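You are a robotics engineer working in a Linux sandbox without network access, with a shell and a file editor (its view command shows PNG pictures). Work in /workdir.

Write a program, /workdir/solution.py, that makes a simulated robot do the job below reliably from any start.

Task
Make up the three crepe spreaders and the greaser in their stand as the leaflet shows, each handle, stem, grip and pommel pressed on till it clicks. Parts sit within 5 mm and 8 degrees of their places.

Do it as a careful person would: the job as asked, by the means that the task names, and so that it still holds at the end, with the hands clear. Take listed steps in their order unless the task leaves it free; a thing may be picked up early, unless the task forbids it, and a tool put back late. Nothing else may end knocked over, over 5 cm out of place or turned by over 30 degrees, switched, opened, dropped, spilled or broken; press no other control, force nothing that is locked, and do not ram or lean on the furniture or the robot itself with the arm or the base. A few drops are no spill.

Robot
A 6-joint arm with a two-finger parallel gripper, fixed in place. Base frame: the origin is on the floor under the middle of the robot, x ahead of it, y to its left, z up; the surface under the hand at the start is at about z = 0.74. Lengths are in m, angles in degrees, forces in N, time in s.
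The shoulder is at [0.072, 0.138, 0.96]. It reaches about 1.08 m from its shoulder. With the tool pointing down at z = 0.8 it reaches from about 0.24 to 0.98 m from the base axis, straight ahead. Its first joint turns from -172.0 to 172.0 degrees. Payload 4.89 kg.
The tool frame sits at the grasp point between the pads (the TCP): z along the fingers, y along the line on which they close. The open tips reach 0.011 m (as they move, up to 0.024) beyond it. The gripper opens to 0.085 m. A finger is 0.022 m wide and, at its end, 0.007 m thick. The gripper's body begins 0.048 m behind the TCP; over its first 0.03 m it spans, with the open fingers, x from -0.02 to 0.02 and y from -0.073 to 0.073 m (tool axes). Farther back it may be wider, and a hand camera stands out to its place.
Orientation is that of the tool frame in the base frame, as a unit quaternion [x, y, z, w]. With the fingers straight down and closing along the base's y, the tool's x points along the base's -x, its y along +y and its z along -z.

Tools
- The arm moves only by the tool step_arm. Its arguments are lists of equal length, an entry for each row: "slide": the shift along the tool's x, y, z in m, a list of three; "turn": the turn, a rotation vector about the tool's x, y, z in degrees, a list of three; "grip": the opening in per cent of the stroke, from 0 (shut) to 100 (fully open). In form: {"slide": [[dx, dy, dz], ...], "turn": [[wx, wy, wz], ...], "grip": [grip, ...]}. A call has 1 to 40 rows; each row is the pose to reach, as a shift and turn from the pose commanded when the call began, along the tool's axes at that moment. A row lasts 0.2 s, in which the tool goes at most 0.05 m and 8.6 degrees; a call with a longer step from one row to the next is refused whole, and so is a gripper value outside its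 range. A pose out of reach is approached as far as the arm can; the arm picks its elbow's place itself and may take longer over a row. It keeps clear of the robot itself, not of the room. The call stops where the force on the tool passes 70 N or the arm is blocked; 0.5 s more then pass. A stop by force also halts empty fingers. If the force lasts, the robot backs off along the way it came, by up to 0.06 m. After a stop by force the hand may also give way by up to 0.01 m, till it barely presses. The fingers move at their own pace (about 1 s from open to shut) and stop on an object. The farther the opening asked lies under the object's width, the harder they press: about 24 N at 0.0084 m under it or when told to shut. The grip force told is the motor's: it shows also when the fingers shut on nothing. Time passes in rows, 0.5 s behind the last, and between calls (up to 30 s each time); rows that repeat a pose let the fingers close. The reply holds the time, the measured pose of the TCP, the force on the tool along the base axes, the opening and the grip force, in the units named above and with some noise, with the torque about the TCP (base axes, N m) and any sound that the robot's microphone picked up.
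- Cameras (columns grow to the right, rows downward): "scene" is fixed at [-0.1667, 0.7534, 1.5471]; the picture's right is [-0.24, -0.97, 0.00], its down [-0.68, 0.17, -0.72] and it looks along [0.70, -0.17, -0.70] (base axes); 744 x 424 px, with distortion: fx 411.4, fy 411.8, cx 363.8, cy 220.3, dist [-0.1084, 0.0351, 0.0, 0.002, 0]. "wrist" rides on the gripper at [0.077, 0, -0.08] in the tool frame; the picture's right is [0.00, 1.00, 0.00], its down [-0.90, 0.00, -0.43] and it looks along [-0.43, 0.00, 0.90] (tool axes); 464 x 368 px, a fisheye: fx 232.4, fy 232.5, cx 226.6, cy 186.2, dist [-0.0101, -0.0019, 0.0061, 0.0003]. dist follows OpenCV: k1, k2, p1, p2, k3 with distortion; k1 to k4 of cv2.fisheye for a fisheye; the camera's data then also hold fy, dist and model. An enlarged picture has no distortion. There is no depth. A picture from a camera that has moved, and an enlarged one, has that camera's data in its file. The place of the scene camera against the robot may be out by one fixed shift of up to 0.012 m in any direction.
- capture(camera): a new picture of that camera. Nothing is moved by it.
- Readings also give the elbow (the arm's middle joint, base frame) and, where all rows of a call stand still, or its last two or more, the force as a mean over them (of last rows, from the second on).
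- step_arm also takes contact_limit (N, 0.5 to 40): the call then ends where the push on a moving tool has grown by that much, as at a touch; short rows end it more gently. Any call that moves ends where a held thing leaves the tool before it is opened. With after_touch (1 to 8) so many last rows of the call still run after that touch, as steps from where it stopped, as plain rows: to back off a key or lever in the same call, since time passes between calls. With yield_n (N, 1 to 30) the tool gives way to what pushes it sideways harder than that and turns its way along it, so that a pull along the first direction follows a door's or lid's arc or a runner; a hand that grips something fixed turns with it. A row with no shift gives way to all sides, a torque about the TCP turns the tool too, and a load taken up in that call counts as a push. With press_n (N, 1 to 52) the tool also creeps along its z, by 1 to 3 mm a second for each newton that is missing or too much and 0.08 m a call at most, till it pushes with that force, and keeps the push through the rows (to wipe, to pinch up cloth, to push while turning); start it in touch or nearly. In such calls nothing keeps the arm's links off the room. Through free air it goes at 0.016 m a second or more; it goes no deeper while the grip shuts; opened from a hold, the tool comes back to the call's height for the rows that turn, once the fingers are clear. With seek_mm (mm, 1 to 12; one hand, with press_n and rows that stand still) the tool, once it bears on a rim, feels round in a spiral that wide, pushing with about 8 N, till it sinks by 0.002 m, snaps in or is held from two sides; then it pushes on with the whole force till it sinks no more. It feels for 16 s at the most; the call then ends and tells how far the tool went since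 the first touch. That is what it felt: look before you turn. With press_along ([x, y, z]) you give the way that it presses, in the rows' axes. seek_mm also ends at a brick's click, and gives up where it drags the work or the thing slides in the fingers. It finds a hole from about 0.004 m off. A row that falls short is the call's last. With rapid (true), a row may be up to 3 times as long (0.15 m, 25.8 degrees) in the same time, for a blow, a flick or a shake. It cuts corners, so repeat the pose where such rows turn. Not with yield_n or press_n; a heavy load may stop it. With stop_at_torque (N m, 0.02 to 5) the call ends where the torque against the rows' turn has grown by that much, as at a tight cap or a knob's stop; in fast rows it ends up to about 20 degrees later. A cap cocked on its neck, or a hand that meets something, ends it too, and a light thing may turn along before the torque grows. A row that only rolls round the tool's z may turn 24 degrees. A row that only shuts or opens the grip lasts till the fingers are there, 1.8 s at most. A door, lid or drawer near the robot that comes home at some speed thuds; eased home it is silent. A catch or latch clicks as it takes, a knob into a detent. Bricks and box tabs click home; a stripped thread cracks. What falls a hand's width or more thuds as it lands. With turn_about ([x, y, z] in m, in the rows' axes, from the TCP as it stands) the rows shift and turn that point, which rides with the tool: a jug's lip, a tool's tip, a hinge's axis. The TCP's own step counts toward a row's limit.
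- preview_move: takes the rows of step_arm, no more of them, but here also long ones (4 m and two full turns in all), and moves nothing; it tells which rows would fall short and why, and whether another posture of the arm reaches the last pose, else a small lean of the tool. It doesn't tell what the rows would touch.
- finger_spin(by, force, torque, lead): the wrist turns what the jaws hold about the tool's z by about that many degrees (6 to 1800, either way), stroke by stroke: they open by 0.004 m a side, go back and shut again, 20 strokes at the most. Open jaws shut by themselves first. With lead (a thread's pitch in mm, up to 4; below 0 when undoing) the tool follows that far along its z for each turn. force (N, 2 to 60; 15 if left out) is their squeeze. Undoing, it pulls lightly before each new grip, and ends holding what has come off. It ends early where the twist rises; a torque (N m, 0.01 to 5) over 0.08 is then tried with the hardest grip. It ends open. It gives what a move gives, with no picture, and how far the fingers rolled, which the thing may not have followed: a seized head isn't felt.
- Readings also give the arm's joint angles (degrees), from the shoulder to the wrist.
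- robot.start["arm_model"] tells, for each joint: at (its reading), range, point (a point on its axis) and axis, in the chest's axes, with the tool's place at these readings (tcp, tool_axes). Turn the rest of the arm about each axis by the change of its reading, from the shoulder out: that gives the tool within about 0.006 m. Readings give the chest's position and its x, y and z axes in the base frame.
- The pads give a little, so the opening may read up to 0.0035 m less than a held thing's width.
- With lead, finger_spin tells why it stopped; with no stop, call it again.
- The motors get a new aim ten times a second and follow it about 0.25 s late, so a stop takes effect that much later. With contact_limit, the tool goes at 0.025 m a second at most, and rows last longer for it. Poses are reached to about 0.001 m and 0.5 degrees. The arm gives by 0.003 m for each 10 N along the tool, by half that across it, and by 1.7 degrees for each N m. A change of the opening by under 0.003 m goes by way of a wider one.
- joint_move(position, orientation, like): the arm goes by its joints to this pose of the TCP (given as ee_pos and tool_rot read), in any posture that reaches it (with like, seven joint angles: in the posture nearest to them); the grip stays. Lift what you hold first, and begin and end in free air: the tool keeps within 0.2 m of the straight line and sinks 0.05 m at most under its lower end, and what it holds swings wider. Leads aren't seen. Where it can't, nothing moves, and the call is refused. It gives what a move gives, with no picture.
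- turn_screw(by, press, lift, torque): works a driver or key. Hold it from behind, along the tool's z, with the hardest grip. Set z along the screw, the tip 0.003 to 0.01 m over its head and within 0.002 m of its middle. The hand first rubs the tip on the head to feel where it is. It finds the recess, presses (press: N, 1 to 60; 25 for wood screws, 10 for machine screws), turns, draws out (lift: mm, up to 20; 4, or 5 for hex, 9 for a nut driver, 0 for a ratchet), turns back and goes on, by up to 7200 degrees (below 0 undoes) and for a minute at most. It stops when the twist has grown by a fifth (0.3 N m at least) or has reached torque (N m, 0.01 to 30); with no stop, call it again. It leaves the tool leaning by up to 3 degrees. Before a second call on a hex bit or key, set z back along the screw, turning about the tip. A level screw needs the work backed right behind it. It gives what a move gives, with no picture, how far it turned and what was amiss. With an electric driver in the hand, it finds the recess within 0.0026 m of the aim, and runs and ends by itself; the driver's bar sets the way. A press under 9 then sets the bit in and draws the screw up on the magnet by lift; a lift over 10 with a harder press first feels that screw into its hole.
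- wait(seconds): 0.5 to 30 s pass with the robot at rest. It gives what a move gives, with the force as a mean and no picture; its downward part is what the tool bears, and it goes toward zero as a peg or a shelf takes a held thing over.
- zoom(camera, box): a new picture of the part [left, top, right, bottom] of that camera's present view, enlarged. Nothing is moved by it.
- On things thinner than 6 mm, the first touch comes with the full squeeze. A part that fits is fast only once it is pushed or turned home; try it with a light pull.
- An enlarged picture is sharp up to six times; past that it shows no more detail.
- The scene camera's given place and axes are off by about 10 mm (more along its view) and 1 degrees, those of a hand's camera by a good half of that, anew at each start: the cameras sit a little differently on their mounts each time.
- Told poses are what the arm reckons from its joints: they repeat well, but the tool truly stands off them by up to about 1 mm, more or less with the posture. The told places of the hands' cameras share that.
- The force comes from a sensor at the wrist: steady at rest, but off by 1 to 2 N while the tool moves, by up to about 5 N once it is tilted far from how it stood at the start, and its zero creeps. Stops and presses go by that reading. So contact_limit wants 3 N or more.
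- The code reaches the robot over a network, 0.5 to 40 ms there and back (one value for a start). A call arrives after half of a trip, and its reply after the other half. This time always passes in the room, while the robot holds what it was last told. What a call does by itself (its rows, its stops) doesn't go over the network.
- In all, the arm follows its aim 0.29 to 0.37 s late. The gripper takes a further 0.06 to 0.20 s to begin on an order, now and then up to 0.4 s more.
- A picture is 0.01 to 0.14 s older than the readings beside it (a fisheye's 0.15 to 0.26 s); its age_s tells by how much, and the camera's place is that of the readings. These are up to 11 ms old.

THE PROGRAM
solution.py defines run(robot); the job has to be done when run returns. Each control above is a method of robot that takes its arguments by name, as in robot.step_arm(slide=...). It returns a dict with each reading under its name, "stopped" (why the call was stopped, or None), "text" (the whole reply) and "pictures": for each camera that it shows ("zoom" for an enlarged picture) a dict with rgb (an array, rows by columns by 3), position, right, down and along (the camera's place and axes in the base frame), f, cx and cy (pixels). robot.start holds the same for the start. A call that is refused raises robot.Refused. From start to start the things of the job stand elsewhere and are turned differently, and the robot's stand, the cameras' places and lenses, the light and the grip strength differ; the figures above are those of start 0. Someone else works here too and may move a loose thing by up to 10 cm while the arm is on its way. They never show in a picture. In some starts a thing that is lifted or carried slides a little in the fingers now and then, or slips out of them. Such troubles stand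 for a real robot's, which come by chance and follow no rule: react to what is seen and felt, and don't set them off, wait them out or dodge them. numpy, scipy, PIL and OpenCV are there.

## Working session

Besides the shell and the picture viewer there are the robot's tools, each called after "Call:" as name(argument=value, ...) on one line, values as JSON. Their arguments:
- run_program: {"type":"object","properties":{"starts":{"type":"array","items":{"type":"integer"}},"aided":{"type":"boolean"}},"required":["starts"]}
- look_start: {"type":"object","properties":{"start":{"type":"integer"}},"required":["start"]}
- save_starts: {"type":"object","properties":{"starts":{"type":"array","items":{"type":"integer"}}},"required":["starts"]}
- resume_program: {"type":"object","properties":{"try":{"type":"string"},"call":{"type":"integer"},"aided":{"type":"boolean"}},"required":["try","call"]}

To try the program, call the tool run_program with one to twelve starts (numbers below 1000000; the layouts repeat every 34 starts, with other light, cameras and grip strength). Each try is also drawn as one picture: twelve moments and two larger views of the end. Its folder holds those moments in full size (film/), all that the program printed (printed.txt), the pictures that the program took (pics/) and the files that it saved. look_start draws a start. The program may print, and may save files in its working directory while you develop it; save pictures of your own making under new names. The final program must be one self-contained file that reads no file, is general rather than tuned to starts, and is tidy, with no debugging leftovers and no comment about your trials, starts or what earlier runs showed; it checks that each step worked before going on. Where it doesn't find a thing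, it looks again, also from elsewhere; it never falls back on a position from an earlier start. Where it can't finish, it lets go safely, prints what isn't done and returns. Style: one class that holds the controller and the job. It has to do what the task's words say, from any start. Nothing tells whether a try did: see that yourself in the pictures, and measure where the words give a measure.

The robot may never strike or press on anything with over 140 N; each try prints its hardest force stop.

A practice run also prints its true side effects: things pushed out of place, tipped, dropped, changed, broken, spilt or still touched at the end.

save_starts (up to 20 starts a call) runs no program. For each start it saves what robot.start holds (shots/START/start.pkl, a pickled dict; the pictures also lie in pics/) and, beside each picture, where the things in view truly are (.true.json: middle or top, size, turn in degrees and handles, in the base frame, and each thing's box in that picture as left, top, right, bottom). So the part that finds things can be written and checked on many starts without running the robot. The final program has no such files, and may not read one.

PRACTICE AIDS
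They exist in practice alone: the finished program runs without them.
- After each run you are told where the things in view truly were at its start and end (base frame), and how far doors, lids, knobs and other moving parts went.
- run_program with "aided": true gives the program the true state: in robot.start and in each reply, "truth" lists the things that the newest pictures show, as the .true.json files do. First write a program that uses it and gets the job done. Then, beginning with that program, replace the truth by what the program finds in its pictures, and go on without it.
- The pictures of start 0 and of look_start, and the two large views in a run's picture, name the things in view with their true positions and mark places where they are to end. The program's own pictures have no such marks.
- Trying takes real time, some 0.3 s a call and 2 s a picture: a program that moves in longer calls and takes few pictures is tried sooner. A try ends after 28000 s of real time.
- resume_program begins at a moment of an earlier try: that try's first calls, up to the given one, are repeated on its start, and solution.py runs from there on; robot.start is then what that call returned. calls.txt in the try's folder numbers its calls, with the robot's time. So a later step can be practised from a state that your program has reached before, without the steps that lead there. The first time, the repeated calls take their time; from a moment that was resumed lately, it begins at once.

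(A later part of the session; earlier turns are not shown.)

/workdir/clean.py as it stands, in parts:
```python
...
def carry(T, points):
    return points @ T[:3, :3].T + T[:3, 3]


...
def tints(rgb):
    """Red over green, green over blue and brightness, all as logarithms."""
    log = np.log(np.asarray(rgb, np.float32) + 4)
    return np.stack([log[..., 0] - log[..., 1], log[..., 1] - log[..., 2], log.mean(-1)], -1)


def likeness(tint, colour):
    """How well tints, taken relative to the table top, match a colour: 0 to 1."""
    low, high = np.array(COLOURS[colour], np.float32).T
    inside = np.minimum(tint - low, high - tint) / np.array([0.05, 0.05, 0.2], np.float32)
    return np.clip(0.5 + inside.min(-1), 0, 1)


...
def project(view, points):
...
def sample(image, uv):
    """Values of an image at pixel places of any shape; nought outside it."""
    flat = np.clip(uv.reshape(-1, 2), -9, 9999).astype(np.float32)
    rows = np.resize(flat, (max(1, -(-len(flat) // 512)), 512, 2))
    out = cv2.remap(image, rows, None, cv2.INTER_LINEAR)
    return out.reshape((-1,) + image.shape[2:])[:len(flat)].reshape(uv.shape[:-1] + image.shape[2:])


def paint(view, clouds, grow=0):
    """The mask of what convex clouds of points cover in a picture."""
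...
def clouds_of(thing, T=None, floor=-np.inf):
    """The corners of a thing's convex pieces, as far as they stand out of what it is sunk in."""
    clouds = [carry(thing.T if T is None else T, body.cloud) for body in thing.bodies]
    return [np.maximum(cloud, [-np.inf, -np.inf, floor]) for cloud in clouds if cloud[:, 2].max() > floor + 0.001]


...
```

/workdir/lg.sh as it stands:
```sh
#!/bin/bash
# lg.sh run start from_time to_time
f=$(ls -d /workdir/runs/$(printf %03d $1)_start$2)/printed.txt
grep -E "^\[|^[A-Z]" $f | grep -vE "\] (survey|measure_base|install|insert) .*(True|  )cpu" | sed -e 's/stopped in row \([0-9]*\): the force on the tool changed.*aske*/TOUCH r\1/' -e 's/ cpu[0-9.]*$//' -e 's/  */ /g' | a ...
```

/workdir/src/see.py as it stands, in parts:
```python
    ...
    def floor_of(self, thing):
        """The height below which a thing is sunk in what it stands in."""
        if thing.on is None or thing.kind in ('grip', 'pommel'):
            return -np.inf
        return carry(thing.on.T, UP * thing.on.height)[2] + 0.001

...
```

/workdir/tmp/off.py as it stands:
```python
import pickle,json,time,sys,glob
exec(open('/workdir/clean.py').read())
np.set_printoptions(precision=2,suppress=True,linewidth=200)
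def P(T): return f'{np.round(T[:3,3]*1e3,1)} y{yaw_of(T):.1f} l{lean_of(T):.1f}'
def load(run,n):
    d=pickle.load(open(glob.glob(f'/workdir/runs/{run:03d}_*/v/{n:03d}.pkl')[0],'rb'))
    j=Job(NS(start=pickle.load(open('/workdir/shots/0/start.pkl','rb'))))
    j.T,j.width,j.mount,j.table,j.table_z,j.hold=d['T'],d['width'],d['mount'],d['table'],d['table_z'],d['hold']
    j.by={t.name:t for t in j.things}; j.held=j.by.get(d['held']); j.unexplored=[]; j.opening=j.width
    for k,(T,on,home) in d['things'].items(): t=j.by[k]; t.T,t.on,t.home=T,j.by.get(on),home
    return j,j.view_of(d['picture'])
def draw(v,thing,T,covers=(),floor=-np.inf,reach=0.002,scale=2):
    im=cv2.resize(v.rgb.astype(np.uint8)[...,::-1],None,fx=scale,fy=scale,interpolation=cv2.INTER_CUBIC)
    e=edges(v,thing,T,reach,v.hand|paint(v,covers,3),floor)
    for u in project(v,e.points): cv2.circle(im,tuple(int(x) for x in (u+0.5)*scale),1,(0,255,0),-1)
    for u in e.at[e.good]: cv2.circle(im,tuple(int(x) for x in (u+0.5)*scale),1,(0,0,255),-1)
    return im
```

View /workdir/tmp/m.png

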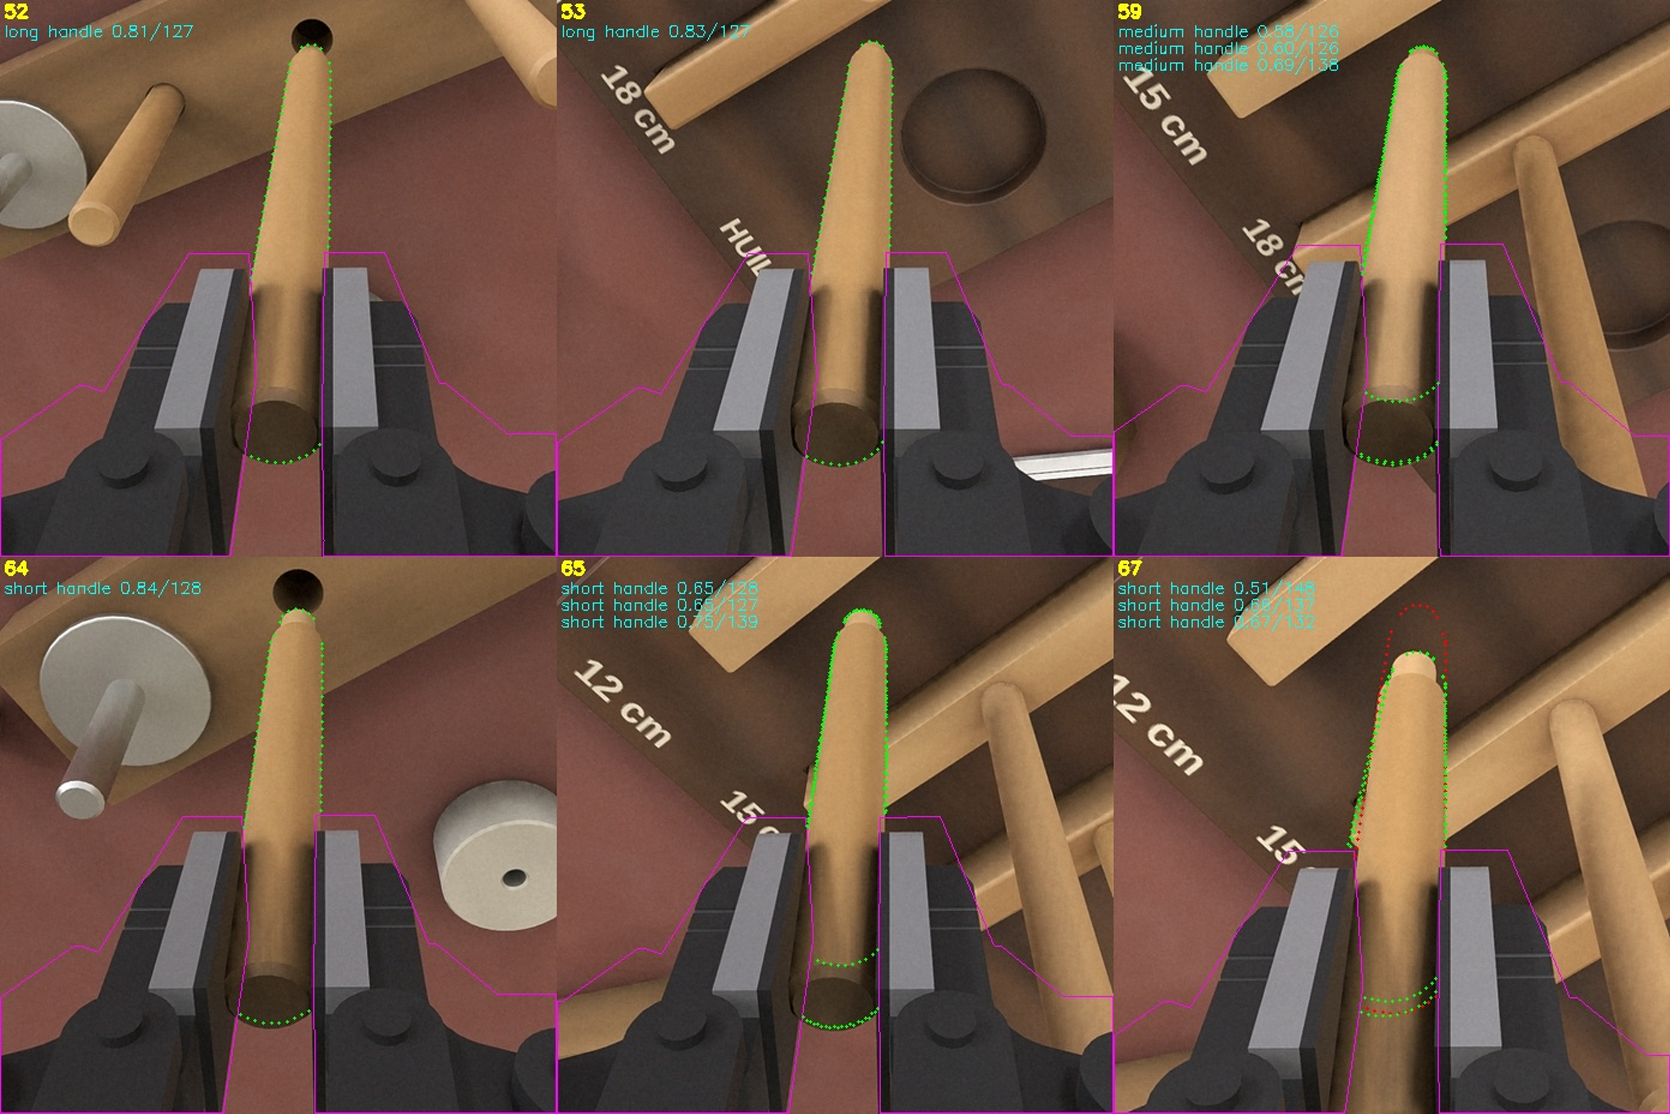

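```bash
cd /workdir && tail -qn1 runs/010_start*/printed.txt; for s in 0 2 3; do tail -n2 runs/010_start$s/calls.txt | cut -c1-150; ls runs/010_start$s/pics | wc -l; done; ./lg.sh 10 2 | grep -B4 -E "press .*(handle|grip)" | cut -c1-130 | head -90
```

```text
[327s c217] real 439 cpu 9 views 74
[503s c339] real 638 cpu 13 views 110
[571s c361] real 725 cpu 19 views 119
216 325.0 s zoom
217 327.1 s step_arm
154
338 502.3 s step_arm
339 503.3 s step_arm
226
360 569.9 s step_arm
361 571.1 s step_arm
244
[183s c120] v51 fit long bar 1.00/116 [492. 541.3 755.4] y48.6 l0.8 d[0.78 1.74 0.03] a0.1 err[0.31 1.28 1.36]
[183s c120] measure_base long handle True
[191s c126] [498.4 544.8 964.3] y-139.1 l169.7 F [0.9, 1.2, 0.7] w 0.0123 TOUCH r6 
[192s c127] [498.5 545.4 964.4] y-139.1 l169.7 F [1.3, 0.9, 2.3] w 0.0123 TOUCH r6 
[192s c127] press long handle False off [ 0.75 -0.04 11.84]
--
[195s c131] v53 fit long bar 1.00/186 [491.7 541.6 755.4] y48.7 l0.8 d[-0.36 0.32 0.06] a0.2 err[-0.05 1.61 1.42]
[195s c131] measure_base long handle True
[202s c137] [496.8 545.8 964.6] y-138.9 l169.8 F [1.0, 1.3, 1.0] w 0.0123 TOUCH r7 
[204s c138] [497.3 545.8 964.5] y-139.0 l169.8 F [1.1, 1.0, 1.2] w 0.0123 TOUCH r5 
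[204s c138] press long handle False off [-0.07 -0.02 11.88]
--
[207s c142] v55 fit long bar 1.00/184 [491.7 541.6 755.5] y48.7 l0.9 d[0.04 0.06 0.06] a0.1 err[-0.01 1.66 1.49]
[207s c142] measure_base long handle True
[214s c148] [497.2 546.3 964.4] y-138.9 l170.2 F [0.9, 1.2, 1.0] w 0.0123 TOUCH r7 
[216s c149] [497.1 545.3 964.3] y-139.1 l169.8 F [1.8, 1.9, 2.1] w 0.0123 TOUCH r5 
[216s c149] press long handle False off [-0.3 -0.59 11.62]
--
[218s c153] v57 fit long bar 1.00/186 [491.9 541.4 755.6] y48.7 l1.0 d[ 0.2 -0.18 0.07] a0.1 err[0.18 1.48 1.55]
[218s c153] measure_base long handle True
[225s c159] [497.1 545.9 964.3] y-138.4 l169.6 F [1.9, 1.5, 1.1] w 0.0123 TOUCH r6 
[227s c160] [497.6 545.9 964.3] y-138.9 l169.8 F [1.1, 0.8, 1.6] w 0.0123 TOUCH r6 
[227s c160] press long handle False off [-0.01 0.18 11.55]
--
[230s c164] v59 fit long bar 1.00/205 [491.8 541.5 755.6] y48.7 l1.0 d[-0.06 0.16 0.07] a0.1 err[0.12 1.64 1.62]
[230s c164] measure_base long handle True
[239s c170] [494.8 542.9 961.5] y-138.9 l178.4 F [1.6, 0.1, -0.1] w 0.0123 TOUCH r14 
[243s c172] [494.7 544.1 950.9] y-139.4 l179.1 F [2.0, 0.4, 18.5] w 0.0123 snap
[243s c172] press long handle True off [ 0.33 0.79 -10.37]
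--
[263s c186] measure_base medium handle True
[271s c192] [443.4 585.8 937.1] y-161.7 l179.2 F [0.8, 0.0, 0.3] w 0.0123 TOUCH r8 
[273s c193] [444.2 585.9 932. ] y-161.8 l179.3 F [1.5, 0.5, 0.0] w 0.0123 TOUCH r9 
[276s c194] [442.9 585.8 921.3] y-161.5 l179.4 F [1.0, -0.9, 19.1] w 0.0123 snap
[276s c194] press medium handle True off [-0.52 0.17 -6.1 ]
--
[299s c208] measure_base short handle True
[306s c214] [389.8 628.9 912.2] y-94.5 l178.9 F [1.6, 0.8, 0.4] w 0.0129 TOUCH r8 
[309s c215] [391. 629.1 907. ] y-93.9 l178.8 F [1.7, 0.5, 0.2] w 0.0129 TOUCH r9 
[312s c216] [390.5 629.5 895.3] y-94.3 l178.9 F [0.4, 0.4, 17.3] w 0.0129 snap
[312s c216] press short handle True off [-0.09 0.73 -6.9 ]
--
[333s c229] gauge_hold True hold [-0.2 0.44 30.57] axis [ 0.55 -0.26 -57.3 ]
[333s c230] v77 fit long handle 0.72/174 [493. 541.5 781.7] y48.7 l0.3 d[-0.39 -0.34 0.07] a0.3 err[0.14 0.87 1.69]
[333s c230] measure_base blue grip True
[343s c235] [494.3 542.1 958. ] y-138.7 l179.6 F [0.9, 1.1, 0.8] w 0.022 TOUCH r23 snap
[343s c235] press blue grip True off [ 0.76 0.13 -2.26]
--
[365s c247] gauge_hold True hold [ 0.01 0.45 30.84] axis [ 0.67 -0.27 -57.3 ]
[365s c248] v83 fit medium handle 0.76/184 [441.4 585.6 781.7] y48.6 l0.2 d[-0.45 0.12 0.09] a0.1 err[-0.39 0.67 2.17]
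[365s c248] measure_base green grip True
[375s c254] [442.3 585.8 933.8] y-176.3 l179.1 F [1.4, 0.4, -0.2] w 0.0227 TOUCH r23 snap
[375s c254] press green grip True off [ 0.18 0.36 -1.71]
--
[399s c269] gauge_hold True hold [-0.97 0.42 31.46] axis [ 0.34 -0.21 -57.3 ]
[399s c270] v89 fit short handle 0.86/200 [390.9 627.7 781.2] y48.8 l0.3 d[ 0.14 -0.31 0.07] a0.1 err[-0.16 0.96 1.18]
[399s c270] measure_base red grip True
[410s c276] [390.7 627.9 908.9] y-86.6 l179.7 F [1.0, 1.9, 0.6] w 0.0227 TOUCH r23 snap
[410s c276] press red grip True off [-0.47 0.54 -1.74]
```

```bash
cd /workdir && ./lg.sh 10 2 | grep -A14 -m2 -E "plan_move felt" | cut -c1-160 | head -50; cat runs/010_start2/calls.txt | awk '{print $2,$3,$4}' | head -5; grep -c zoom runs/010_start2/calls.txt; grep -c step_arm runs/010_start2/calls.txt
```

```text
[413s c279] plan_move felt puck cost 0.1 pick [677.6 243.6 773.8] y-172.5 l179.9 put [548.1 489.5 794.7] y-168.9 l180.0
[421s c282] v92 fit felt puck 1.00/220 [679.1 242.3 740.7] y0.0 l0.1 d[ 1.44 -1.44 0.64] a0.0 err[1.06 1.25 0.71]
[429s c287] pick felt puck False
[429s c287] survey 
[429s c287] plan_move felt puck cost 0.1 pick [679.1 242.2 774.4] y-172.5 l179.9 put [548.1 489.5 794.7] y-168.9 l180.0
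[430s c290] v94 fit felt puck 1.00/220 [678.6 243. 740.9] y0.0 l0.1 d[-0.49 0.69 0.18] a0.0 err[0.57 0.94 0.9 ]
[437s c294] [678.2 243.2 774.2] y-172.3 l179.7 F [2.2, 0.3, 1.5] w 0.0479 stopped in row 1: the held thing left the tool; the commanded pose is 
[441s c296] pick felt puck False
[441s c296] survey 
[441s c296] plan_move felt puck cost 0.1 pick [678.6 242.9 774.6] y-172.5 l179.9 put [548.1 489.5 794.7] y-168.9 l180.0
[442s c299] v96 fit felt puck 1.00/220 [677.5 244. 741.1] y0.0 l0.1 d[-1.03 1.01 0.21] a0.0 err[0.54 0.94 1.11]
[451s c304] pick felt puck False
[451s c304] survey 
[451s c304] plan_move felt puck cost 0.1 pick [677.5 243.9 774.8] y-172.5 l179.9 put [548.1 489.5 794.7] y-168.9 l180.0
[452s c307] v98 fit felt puck 1.00/220 [677.6 244.3 741.1] y0.0 l0.1 d[0.04 0.32 0.01] a0.0 err[1.58 1.27 1.12]
[459s c310] [677.5 244.6 825.6] y-172.4 l179.5 F [1.8, -0.1, -0.2] w 0.0441 stopped in row 7: the held thing left the tool; the commanded pose is 
The felt puck slipped out of the fingers.
[459s c310] pick felt puck False
[463s c313] v100 fit felt puck 1.00/220 [677.8 246.5 740.1] y-0.0 l0.1 d[-0.06 -0.06 0.28] a0.1 err[1.79 1.48 0.09]
0.0 s capture
4.3 s step_arm
4.3 s zoom
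4.4 s zoom
7.9 s step_arm
110
228
```

```bash
cd /workdir && ./lg.sh 10 2 0 86 | grep -E "calibrate|fit (stand|long handle)" | cut -c1-170; ./lg.sh 10 2 165 246 | cut -c1-150
```

```text
[4s c4] v2 fit stand 1.00/396 [460.6 547.9 746.4] y-41.0 l1.0 d[ 0.29 -0.94 6.37] a1.4 err[-11.24 -1.89 6.37]
[11s c8] v4 fit stand 1.00/366 [460.9 546.9 743.5] y-40.9 l1.1 d[ 0.54 -0.81 3.47] a1.1 err[-10.89 -2.89 3.47]
[18s c10] v5 fit stand 1.00/366 [473. 540.3 745. ] y-40.9 l0.8 d[ 1.29 -1.85 5.03] a0.8 err[ 0.89 -9.52 5.03]
[22s c12] v6 fit stand 1.00/396 [480.2 547. 747.3] y-41.0 l1.2 d[ 2.42 -2.23 7.28] a1.2 err[ 7.92 -3.11 7.28]
[30s c14] v7 fit stand 1.00/396 [461.1 548.4 746.8] y-41.0 l0.9 d[-1.29 -1.63 6.8 ] a0.9 err[-10.76 -1.44 6.8 ]
[37s c16] v8 fit stand 1.00/396 [477.8 558.6 747.2] y-41.0 l1.2 d[-1.11 -1.56 7.22] a1.2 err[5.76 8.29 7.22]
[42s c18] v9 fit stand 1.00/366 [465.6 560.4 743.9] y-40.9 l1.0 d[-0.31 1.31 3.88] a1.0 err[-6.14 10.26 3.88]
[48s c20] v10 fit stand 0.99/396 [462.8 549.6 747.3] y-41.0 l1.0 d[-1.44 -2.75 7.28] a1.0 err[-8.94 -0.29 7.28]
[48s c20] calibrate [-4.35 -1.66 8.41] [-0.82 -0.38 0.15] stand [472.1 551.4 739.8] y-41.3 l0.0
[73s c44] v28 fit long handle 1.00/131 [698.4 373.2 748.2] y-52.8 l0.4 d[0.71 0.17 0. ] a0.5 err[1.97 2.3 0.21]
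[165s c108] v46 fit short bar 1.00/201 [390.4 628.4 755.2] y48.6 l0.9 d[0.19 0.05 0.98] a0.9 err[0.75 1.42 1.2 ]
[165s c108] confirm short bar True
[165s c108] survey 
[165s c108] plan_move long handle cost 0.3 pick [699.6 373.4 920.2] y-157.8 l179.6 put [491.6 539.5 953.3] y-139.0 l180.0
[170s c111] v48 fit long handle 0.93/192 [697. 372.1 748.4] y-52.8 l0.1 d[-1.92 -1.26 0.14] a0.4 err[0.06 1.04 0.35]
[178s c116] pick long handle True
[178s c117] v49 fit long handle 0.76/126 [697.6 372.1 798.6] y-53.0 l0.4 d[ 0.15 -0.19 0.24] a0.5 err[1.01 1.06 0.6 ]
[178s c117] gauge_hold True hold [ -0.1 0.31 171.78] axis [ 0.43 -0.03 -57.3 ]
[183s c119] v50 fit long handle 0.52/127 [505.5 550.2 816. ] y-34.1 l0.8 d[-0.41 -0.69 -0.06] a0.7 err[-0.82 0.09 0.96]
[183s c119] v50 fit long handle 0.73/116 [478.7 528.4 820.3] y-34.4 l10.5 d[-15.78 -13.27 2.82] a10.4 err[-16.2 -12.49 3.85]
[183s c119] gauge_hold True hold [ 36.39 1.25 167.42] axis [ -9.95 -0.31 -56.43]
[183s c120] v51 fit long bar 1.00/116 [492. 541.3 755.4] y48.6 l0.8 d[0.78 1.74 0.03] a0.1 err[0.31 1.28 1.36]
[183s c120] measure_base long handle True
[191s c126] [498.4 544.8 964.3] y-139.1 l169.7 F [0.9, 1.2, 0.7] w 0.0123 TOUCH r6 
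[192s c127] [498.5 545.4 964.4] y-139.1 l169.7 F [1.3, 0.9, 2.3] w 0.0123 TOUCH r6 
[192s c127] press long handle False off [ 0.75 -0.04 11.84]
[195s c130] v52 fit long handle 0.32/147 [508.2 554.5 816. ] y-34.0 l0.2 d[ 0.61 -0.18 0.01] a0.3 err[-15.03 -12.51 0.03]
[195s c130] v52 fit long handle 0.63/140 [482.8 533.7 818.2] y-34.2 l9.0 d[-14.08 -12.28 1.08] a8.9 err[-29.72 -24.61 1.1 ]
[195s c130] v52 fit long handle 0.64/137 [481.7 532.6 818.2] y-34.2 l9.7 d[-14.45 -12.68 0.99] a9.6 err[-30.09 -25.01 1.01]
[195s c130] gauge_hold False hold [ 36.39 1.25 167.42] axis [ -9.95 -0.31 -56.43]
[195s c131] v53 fit long bar 1.00/186 [491.7 541.6 755.4] y48.7 l0.8 d[-0.36 0.32 0.06] a0.2 err[-0.05 1.61 1.42]
[195s c131] measure_base long handle True
[202s c137] [496.8 545.8 964.6] y-138.9 l169.8 F [1.0, 1.3, 1.0] w 0.0123 TOUCH r7 
[204s c138] [497.3 545.8 964.5] y-139.0 l169.8 F [1.1, 1.0, 1.2] w 0.0123 TOUCH r5 
[204s c138] press long handle False off [-0.07 -0.02 11.88]
[207s c141] v54 fit long handle 0.33/147 [507.1 554. 815.5] y-33.5 l0.3 d[ 0.81 0.41 -0. ] a0.5 err[-15.06 -12.66 0.47]
[207s c141] v54 fit long handle 0.66/142 [482.9 534. 816.5] y-33.8 l9.4 d[-12.46 -10.63 -0.19] a8.8 err[-28.33 -23.7 0.29]
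[207s c141] v54 fit long handle 0.68/138 [480.7 531.7 816.5] y-33.9 l10.9 d[-13.12 -11.36 -0.52] a10.3 err[-28.99 -24.43 -0.04]
[207s c141] gauge_hold False hold [ 36.39 1.25 167.42] axis [ -9.95 -0.31 -56.43]
[207s c142] v55 fit long bar 1.00/184 [491.7 541.6 755.5] y48.7 l0.9 d[0.04 0.06 0.06] a0.1 err[-0.01 1.66 1.49]
[207s c142] measure_base long handle True
[214s c148] [497.2 546.3 964.4] y-138.9 l170.2 F [0.9, 1.2, 1.0] w 0.0123 TOUCH r7 
[216s c149] [497.1 545.3 964.3] y-139.1 l169.8 F [1.8, 1.9, 2.1] w 0.0123 TOUCH r5 
[216s c149] press long handle False off [-0.3 -0.59 11.62]
[218s c152] v56 fit long handle 0.33/145 [507.9 555.3 815.5] y-34.0 l0.4 d[ 0.89 0.09 -0.01] a0.5 err[-15.59 -12.79 0.52]
[218s c152] v56 fit long handle 0.66/143 [485.6 536.9 816.2] y-34.2 l7.9 d[-11.79 -10.41 -0.21] a7.8 err[-28.27 -23.3 0.32]
[218s c152] v56 fit long handle 0.67/142 [484.3 535.5 816.2] y-34.2 l8.8 d[-12.23 -10.9 -0.33] a8.6 err[-28.71 -23.79 0.19]
[218s c152] gauge_hold False hold [ 36.39 1.25 167.42] axis [ -9.95 -0.31 -56.43]
[218s c153] v57 fit long bar 1.00/186 [491.9 541.4 755.6] y48.7 l1.0 d[ 0.2 -0.18 0.07] a0.1 err[0.18 1.48 1.55]
[218s c153] measure_base long handle True
[225s c159] [497.1 545.9 964.3] y-138.4 l169.6 F [1.9, 1.5, 1.1] w 0.0123 TOUCH r6 
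[227s c160] [497.6 545.9 964.3] y-138.9 l169.8 F [1.1, 0.8, 1.6] w 0.0123 TOUCH r6 
[227s c160] press long handle False off [-0.01 0.18 11.55]
[230s c163] v58 fit long handle 0.31/143 [510.9 554.4 814.9] y-34.0 l1.0 d[1.15 0.76 0.01] a0.8 err[-14.61 -11.6 -0.08]
[230s c163] v58 fit long handle 0.81/124 [539. 577.6 809.5] y-34.2 l11.3 d[17.11 13.86 -7.11] a11.2 err[ 1.35 1.5 -7.21]
[230s c163] gauge_hold True hold [ -1.29 -0. 179.67] axis [ 1.27 0.06 -57.29]
[230s c164] v59 fit long bar 1.00/205 [491.8 541.5 755.6] y48.7 l1.0 d[-0.06 0.16 0.07] a0.1 err[0.12 1.64 1.62]
[230s c164] measure_base long handle True
[239s c170] [494.8 542.9 961.5] y-138.9 l178.4 F [1.6, 0.1, -0.1] w 0.0123 TOUCH r14 
[243s c172] [494.7 544.1 950.9] y-139.4 l179.1 F [2.0, 0.4, 18.5] w 0.0123 snap
[243s c172] press long handle True off [ 0.33 0.79 -10.37]
[243s c172] insert long handle True
[246s c175] v60 fit long handle 0.48/204 [492.7 541.1 781.7] y48.7 l0.8 d[-0.64 -1.03 0.04] a0.8 err[-1.41 -0.34 1.65]
[246s c175] v60 fit long handle 0.61/206 [493.2 541.5 781.6] y48.7 l0.5 d[ 1.31 0.53 -0. ] a0.5 err[0.53 1.21 1.62]
[246s c175] confirm long handle True
[246s c175] survey 
[246s c175] plan_move medium handle cost 0.4 pick [663.9 420. 895.2] y-157.8 l179.6 put [441.6 584.1 928.6] y-161.4 l180.0
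```

```bash
cd /workdir && sed -i 's/def load(run,n):/def load(run,n,s="*"):/; s#runs/{run:03d}_\*/v#runs/{run:03d}_start{s}/v#' tmp/off.py && cat > tmp/t1.py <<'E'
exec(open('/workdir/tmp/off.py').read())
ims=[]
for s,n,name in ((2,49,'long handle'),(2,50,'long handle'),(2,60,'long handle'),(0,65,'short handle')):
    j,v=load(10,n,s); t=j.by[name]
    T=j.T@j.hold if j.held is t else t.T
    im=draw(v,t,T,floor=j.floor_of(t),scale=2); ims.append(im[:,230:700])
    print(v.table, v.f)
cv2.imwrite('tmp/m.png',np.hstack(ims))
E
python tmp/t1.py
```

```text
[0.39 0.13 4.47] 603.2
[0.39 0.13 4.47] 606.8
[0.39 0.13 4.47] 892.7
[0.4  0.11 4.61] 658.8
```

View /workdir/tmp/m.png

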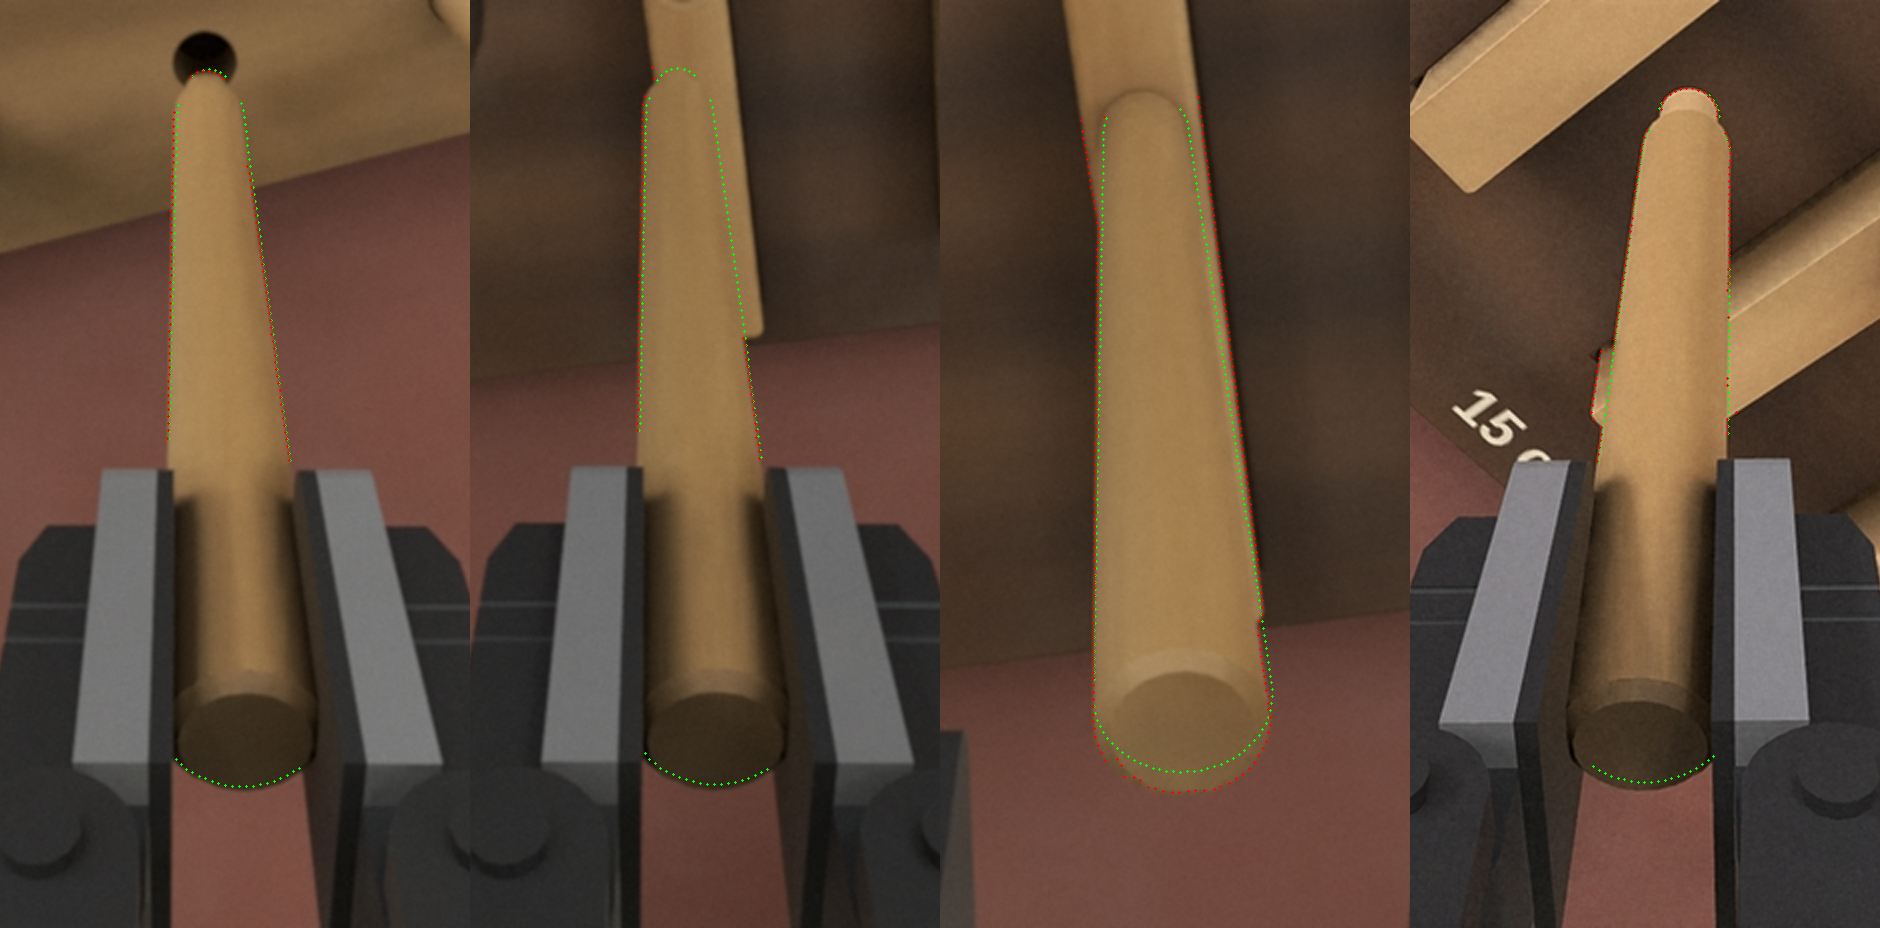

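```bash
cd /workdir && cat > tmp/t1.py <<'E'
exec(open('/workdir/tmp/off.py').read())
for s in (0,2,3):
  seen={}
  for f in sorted(glob.glob(f'runs/010_start{s}/v/*.pkl')):
    n=int(f[-7:-4]); d=pickle.load(open(f,'rb'))
    if d['held'] and seen.get(d['held'],0)<1 and ('handle' in d['held'] or 'grip' in d['held']):
        seen[d['held']]=1
        j,v=load(10,n,s); t=j.held; T=j.T@j.hold
        tint=tints(cv2.GaussianBlur(v.rgb,(0,0),1.5))-v.table
        top=sample(tint,project(v,carry(T,np.array([[0,0,t.height]]))))[0]
        print(s,n,t.name,'top',top,likeness(top,t.colour))
    if d['held'] and 'handle' in d['held']:
        j,v=load(10,n,s)
        tint=tints(cv2.GaussianBlur(v.rgb,(0,0),1.5))-v.table
        m=paint(v,[carry(j.stand.T,j.stand.bodies[0].cloud)],-8)>paint(v,[c for t in j.parts if t.T is not None for c in clouds_of(t,j.T@j.hold if t is j.held else None)],12)|v.hand
        if m.sum()>3000 and seen.get('st',0)<2: seen['st']=seen.get('st',0)+1; print('   stand',np.percentile(tint[m],[5,50,95],axis=0).T.round(2).tolist())
E
python tmp/t1.py
```

```text
0 52 long handle top [-0.15  0.22 -0.67] 0.0
   stand [[-0.18, -0.13, -0.09], [0.07, 0.12, 0.17], [-0.71, -0.42, -0.21]]
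   stand [[-0.19, -0.14, -0.09], [0.04, 0.1, 0.17], [-0.72, -0.46, -0.28]]
0 58 medium handle top [-0.15  0.25 -0.73] 0.0
0 64 short handle top [-0.15  0.21 -0.78] 0.0
2 49 long handle top [-0.16  0.25 -0.62] 0.0
   stand [[-0.17, -0.12, -0.08], [0.06, 0.13, 0.2], [-0.66, -0.46, -0.3]]
   stand [[-0.21, -0.14, -0.09], [0.02, 0.1, 0.18], [-0.56, -0.27, -0.07]]
2 63 medium handle top [-0.14  0.27 -0.65] 0.0
2 69 short handle top [-0.15  0.28 -0.86] 0.0
2 75 blue grip top [-0.79 -0.59 -0.67] 1.0
2 81 green grip top [-1.03  0.44 -0.69] 1.0
2 87 red grip top [ 0.5   0.03 -0.75] 1.0
3 68 long handle top [-0.16  0.23 -0.47] 0.0
   stand [[-0.18, -0.13, -0.1], [0.06, 0.12, 0.17], [-0.62, -0.4, -0.27]]
   stand [[-0.2, -0.15, -0.1], [0.03, 0.09, 0.16], [-0.62, -0.4, -0.24]]
3 74 medium handle top [-0.15  0.24 -0.53] 0.0
3 82 short handle top [-0.16  0.25 -0.52] 0.0
3 88 blue grip top [-0.76 -0.6  -0.58] 1.0
3 94 green grip top [-0.95  0.41 -0.51] 1.0
3 100 red grip top [ 0.53  0.01 -0.6 ] 1.0
```

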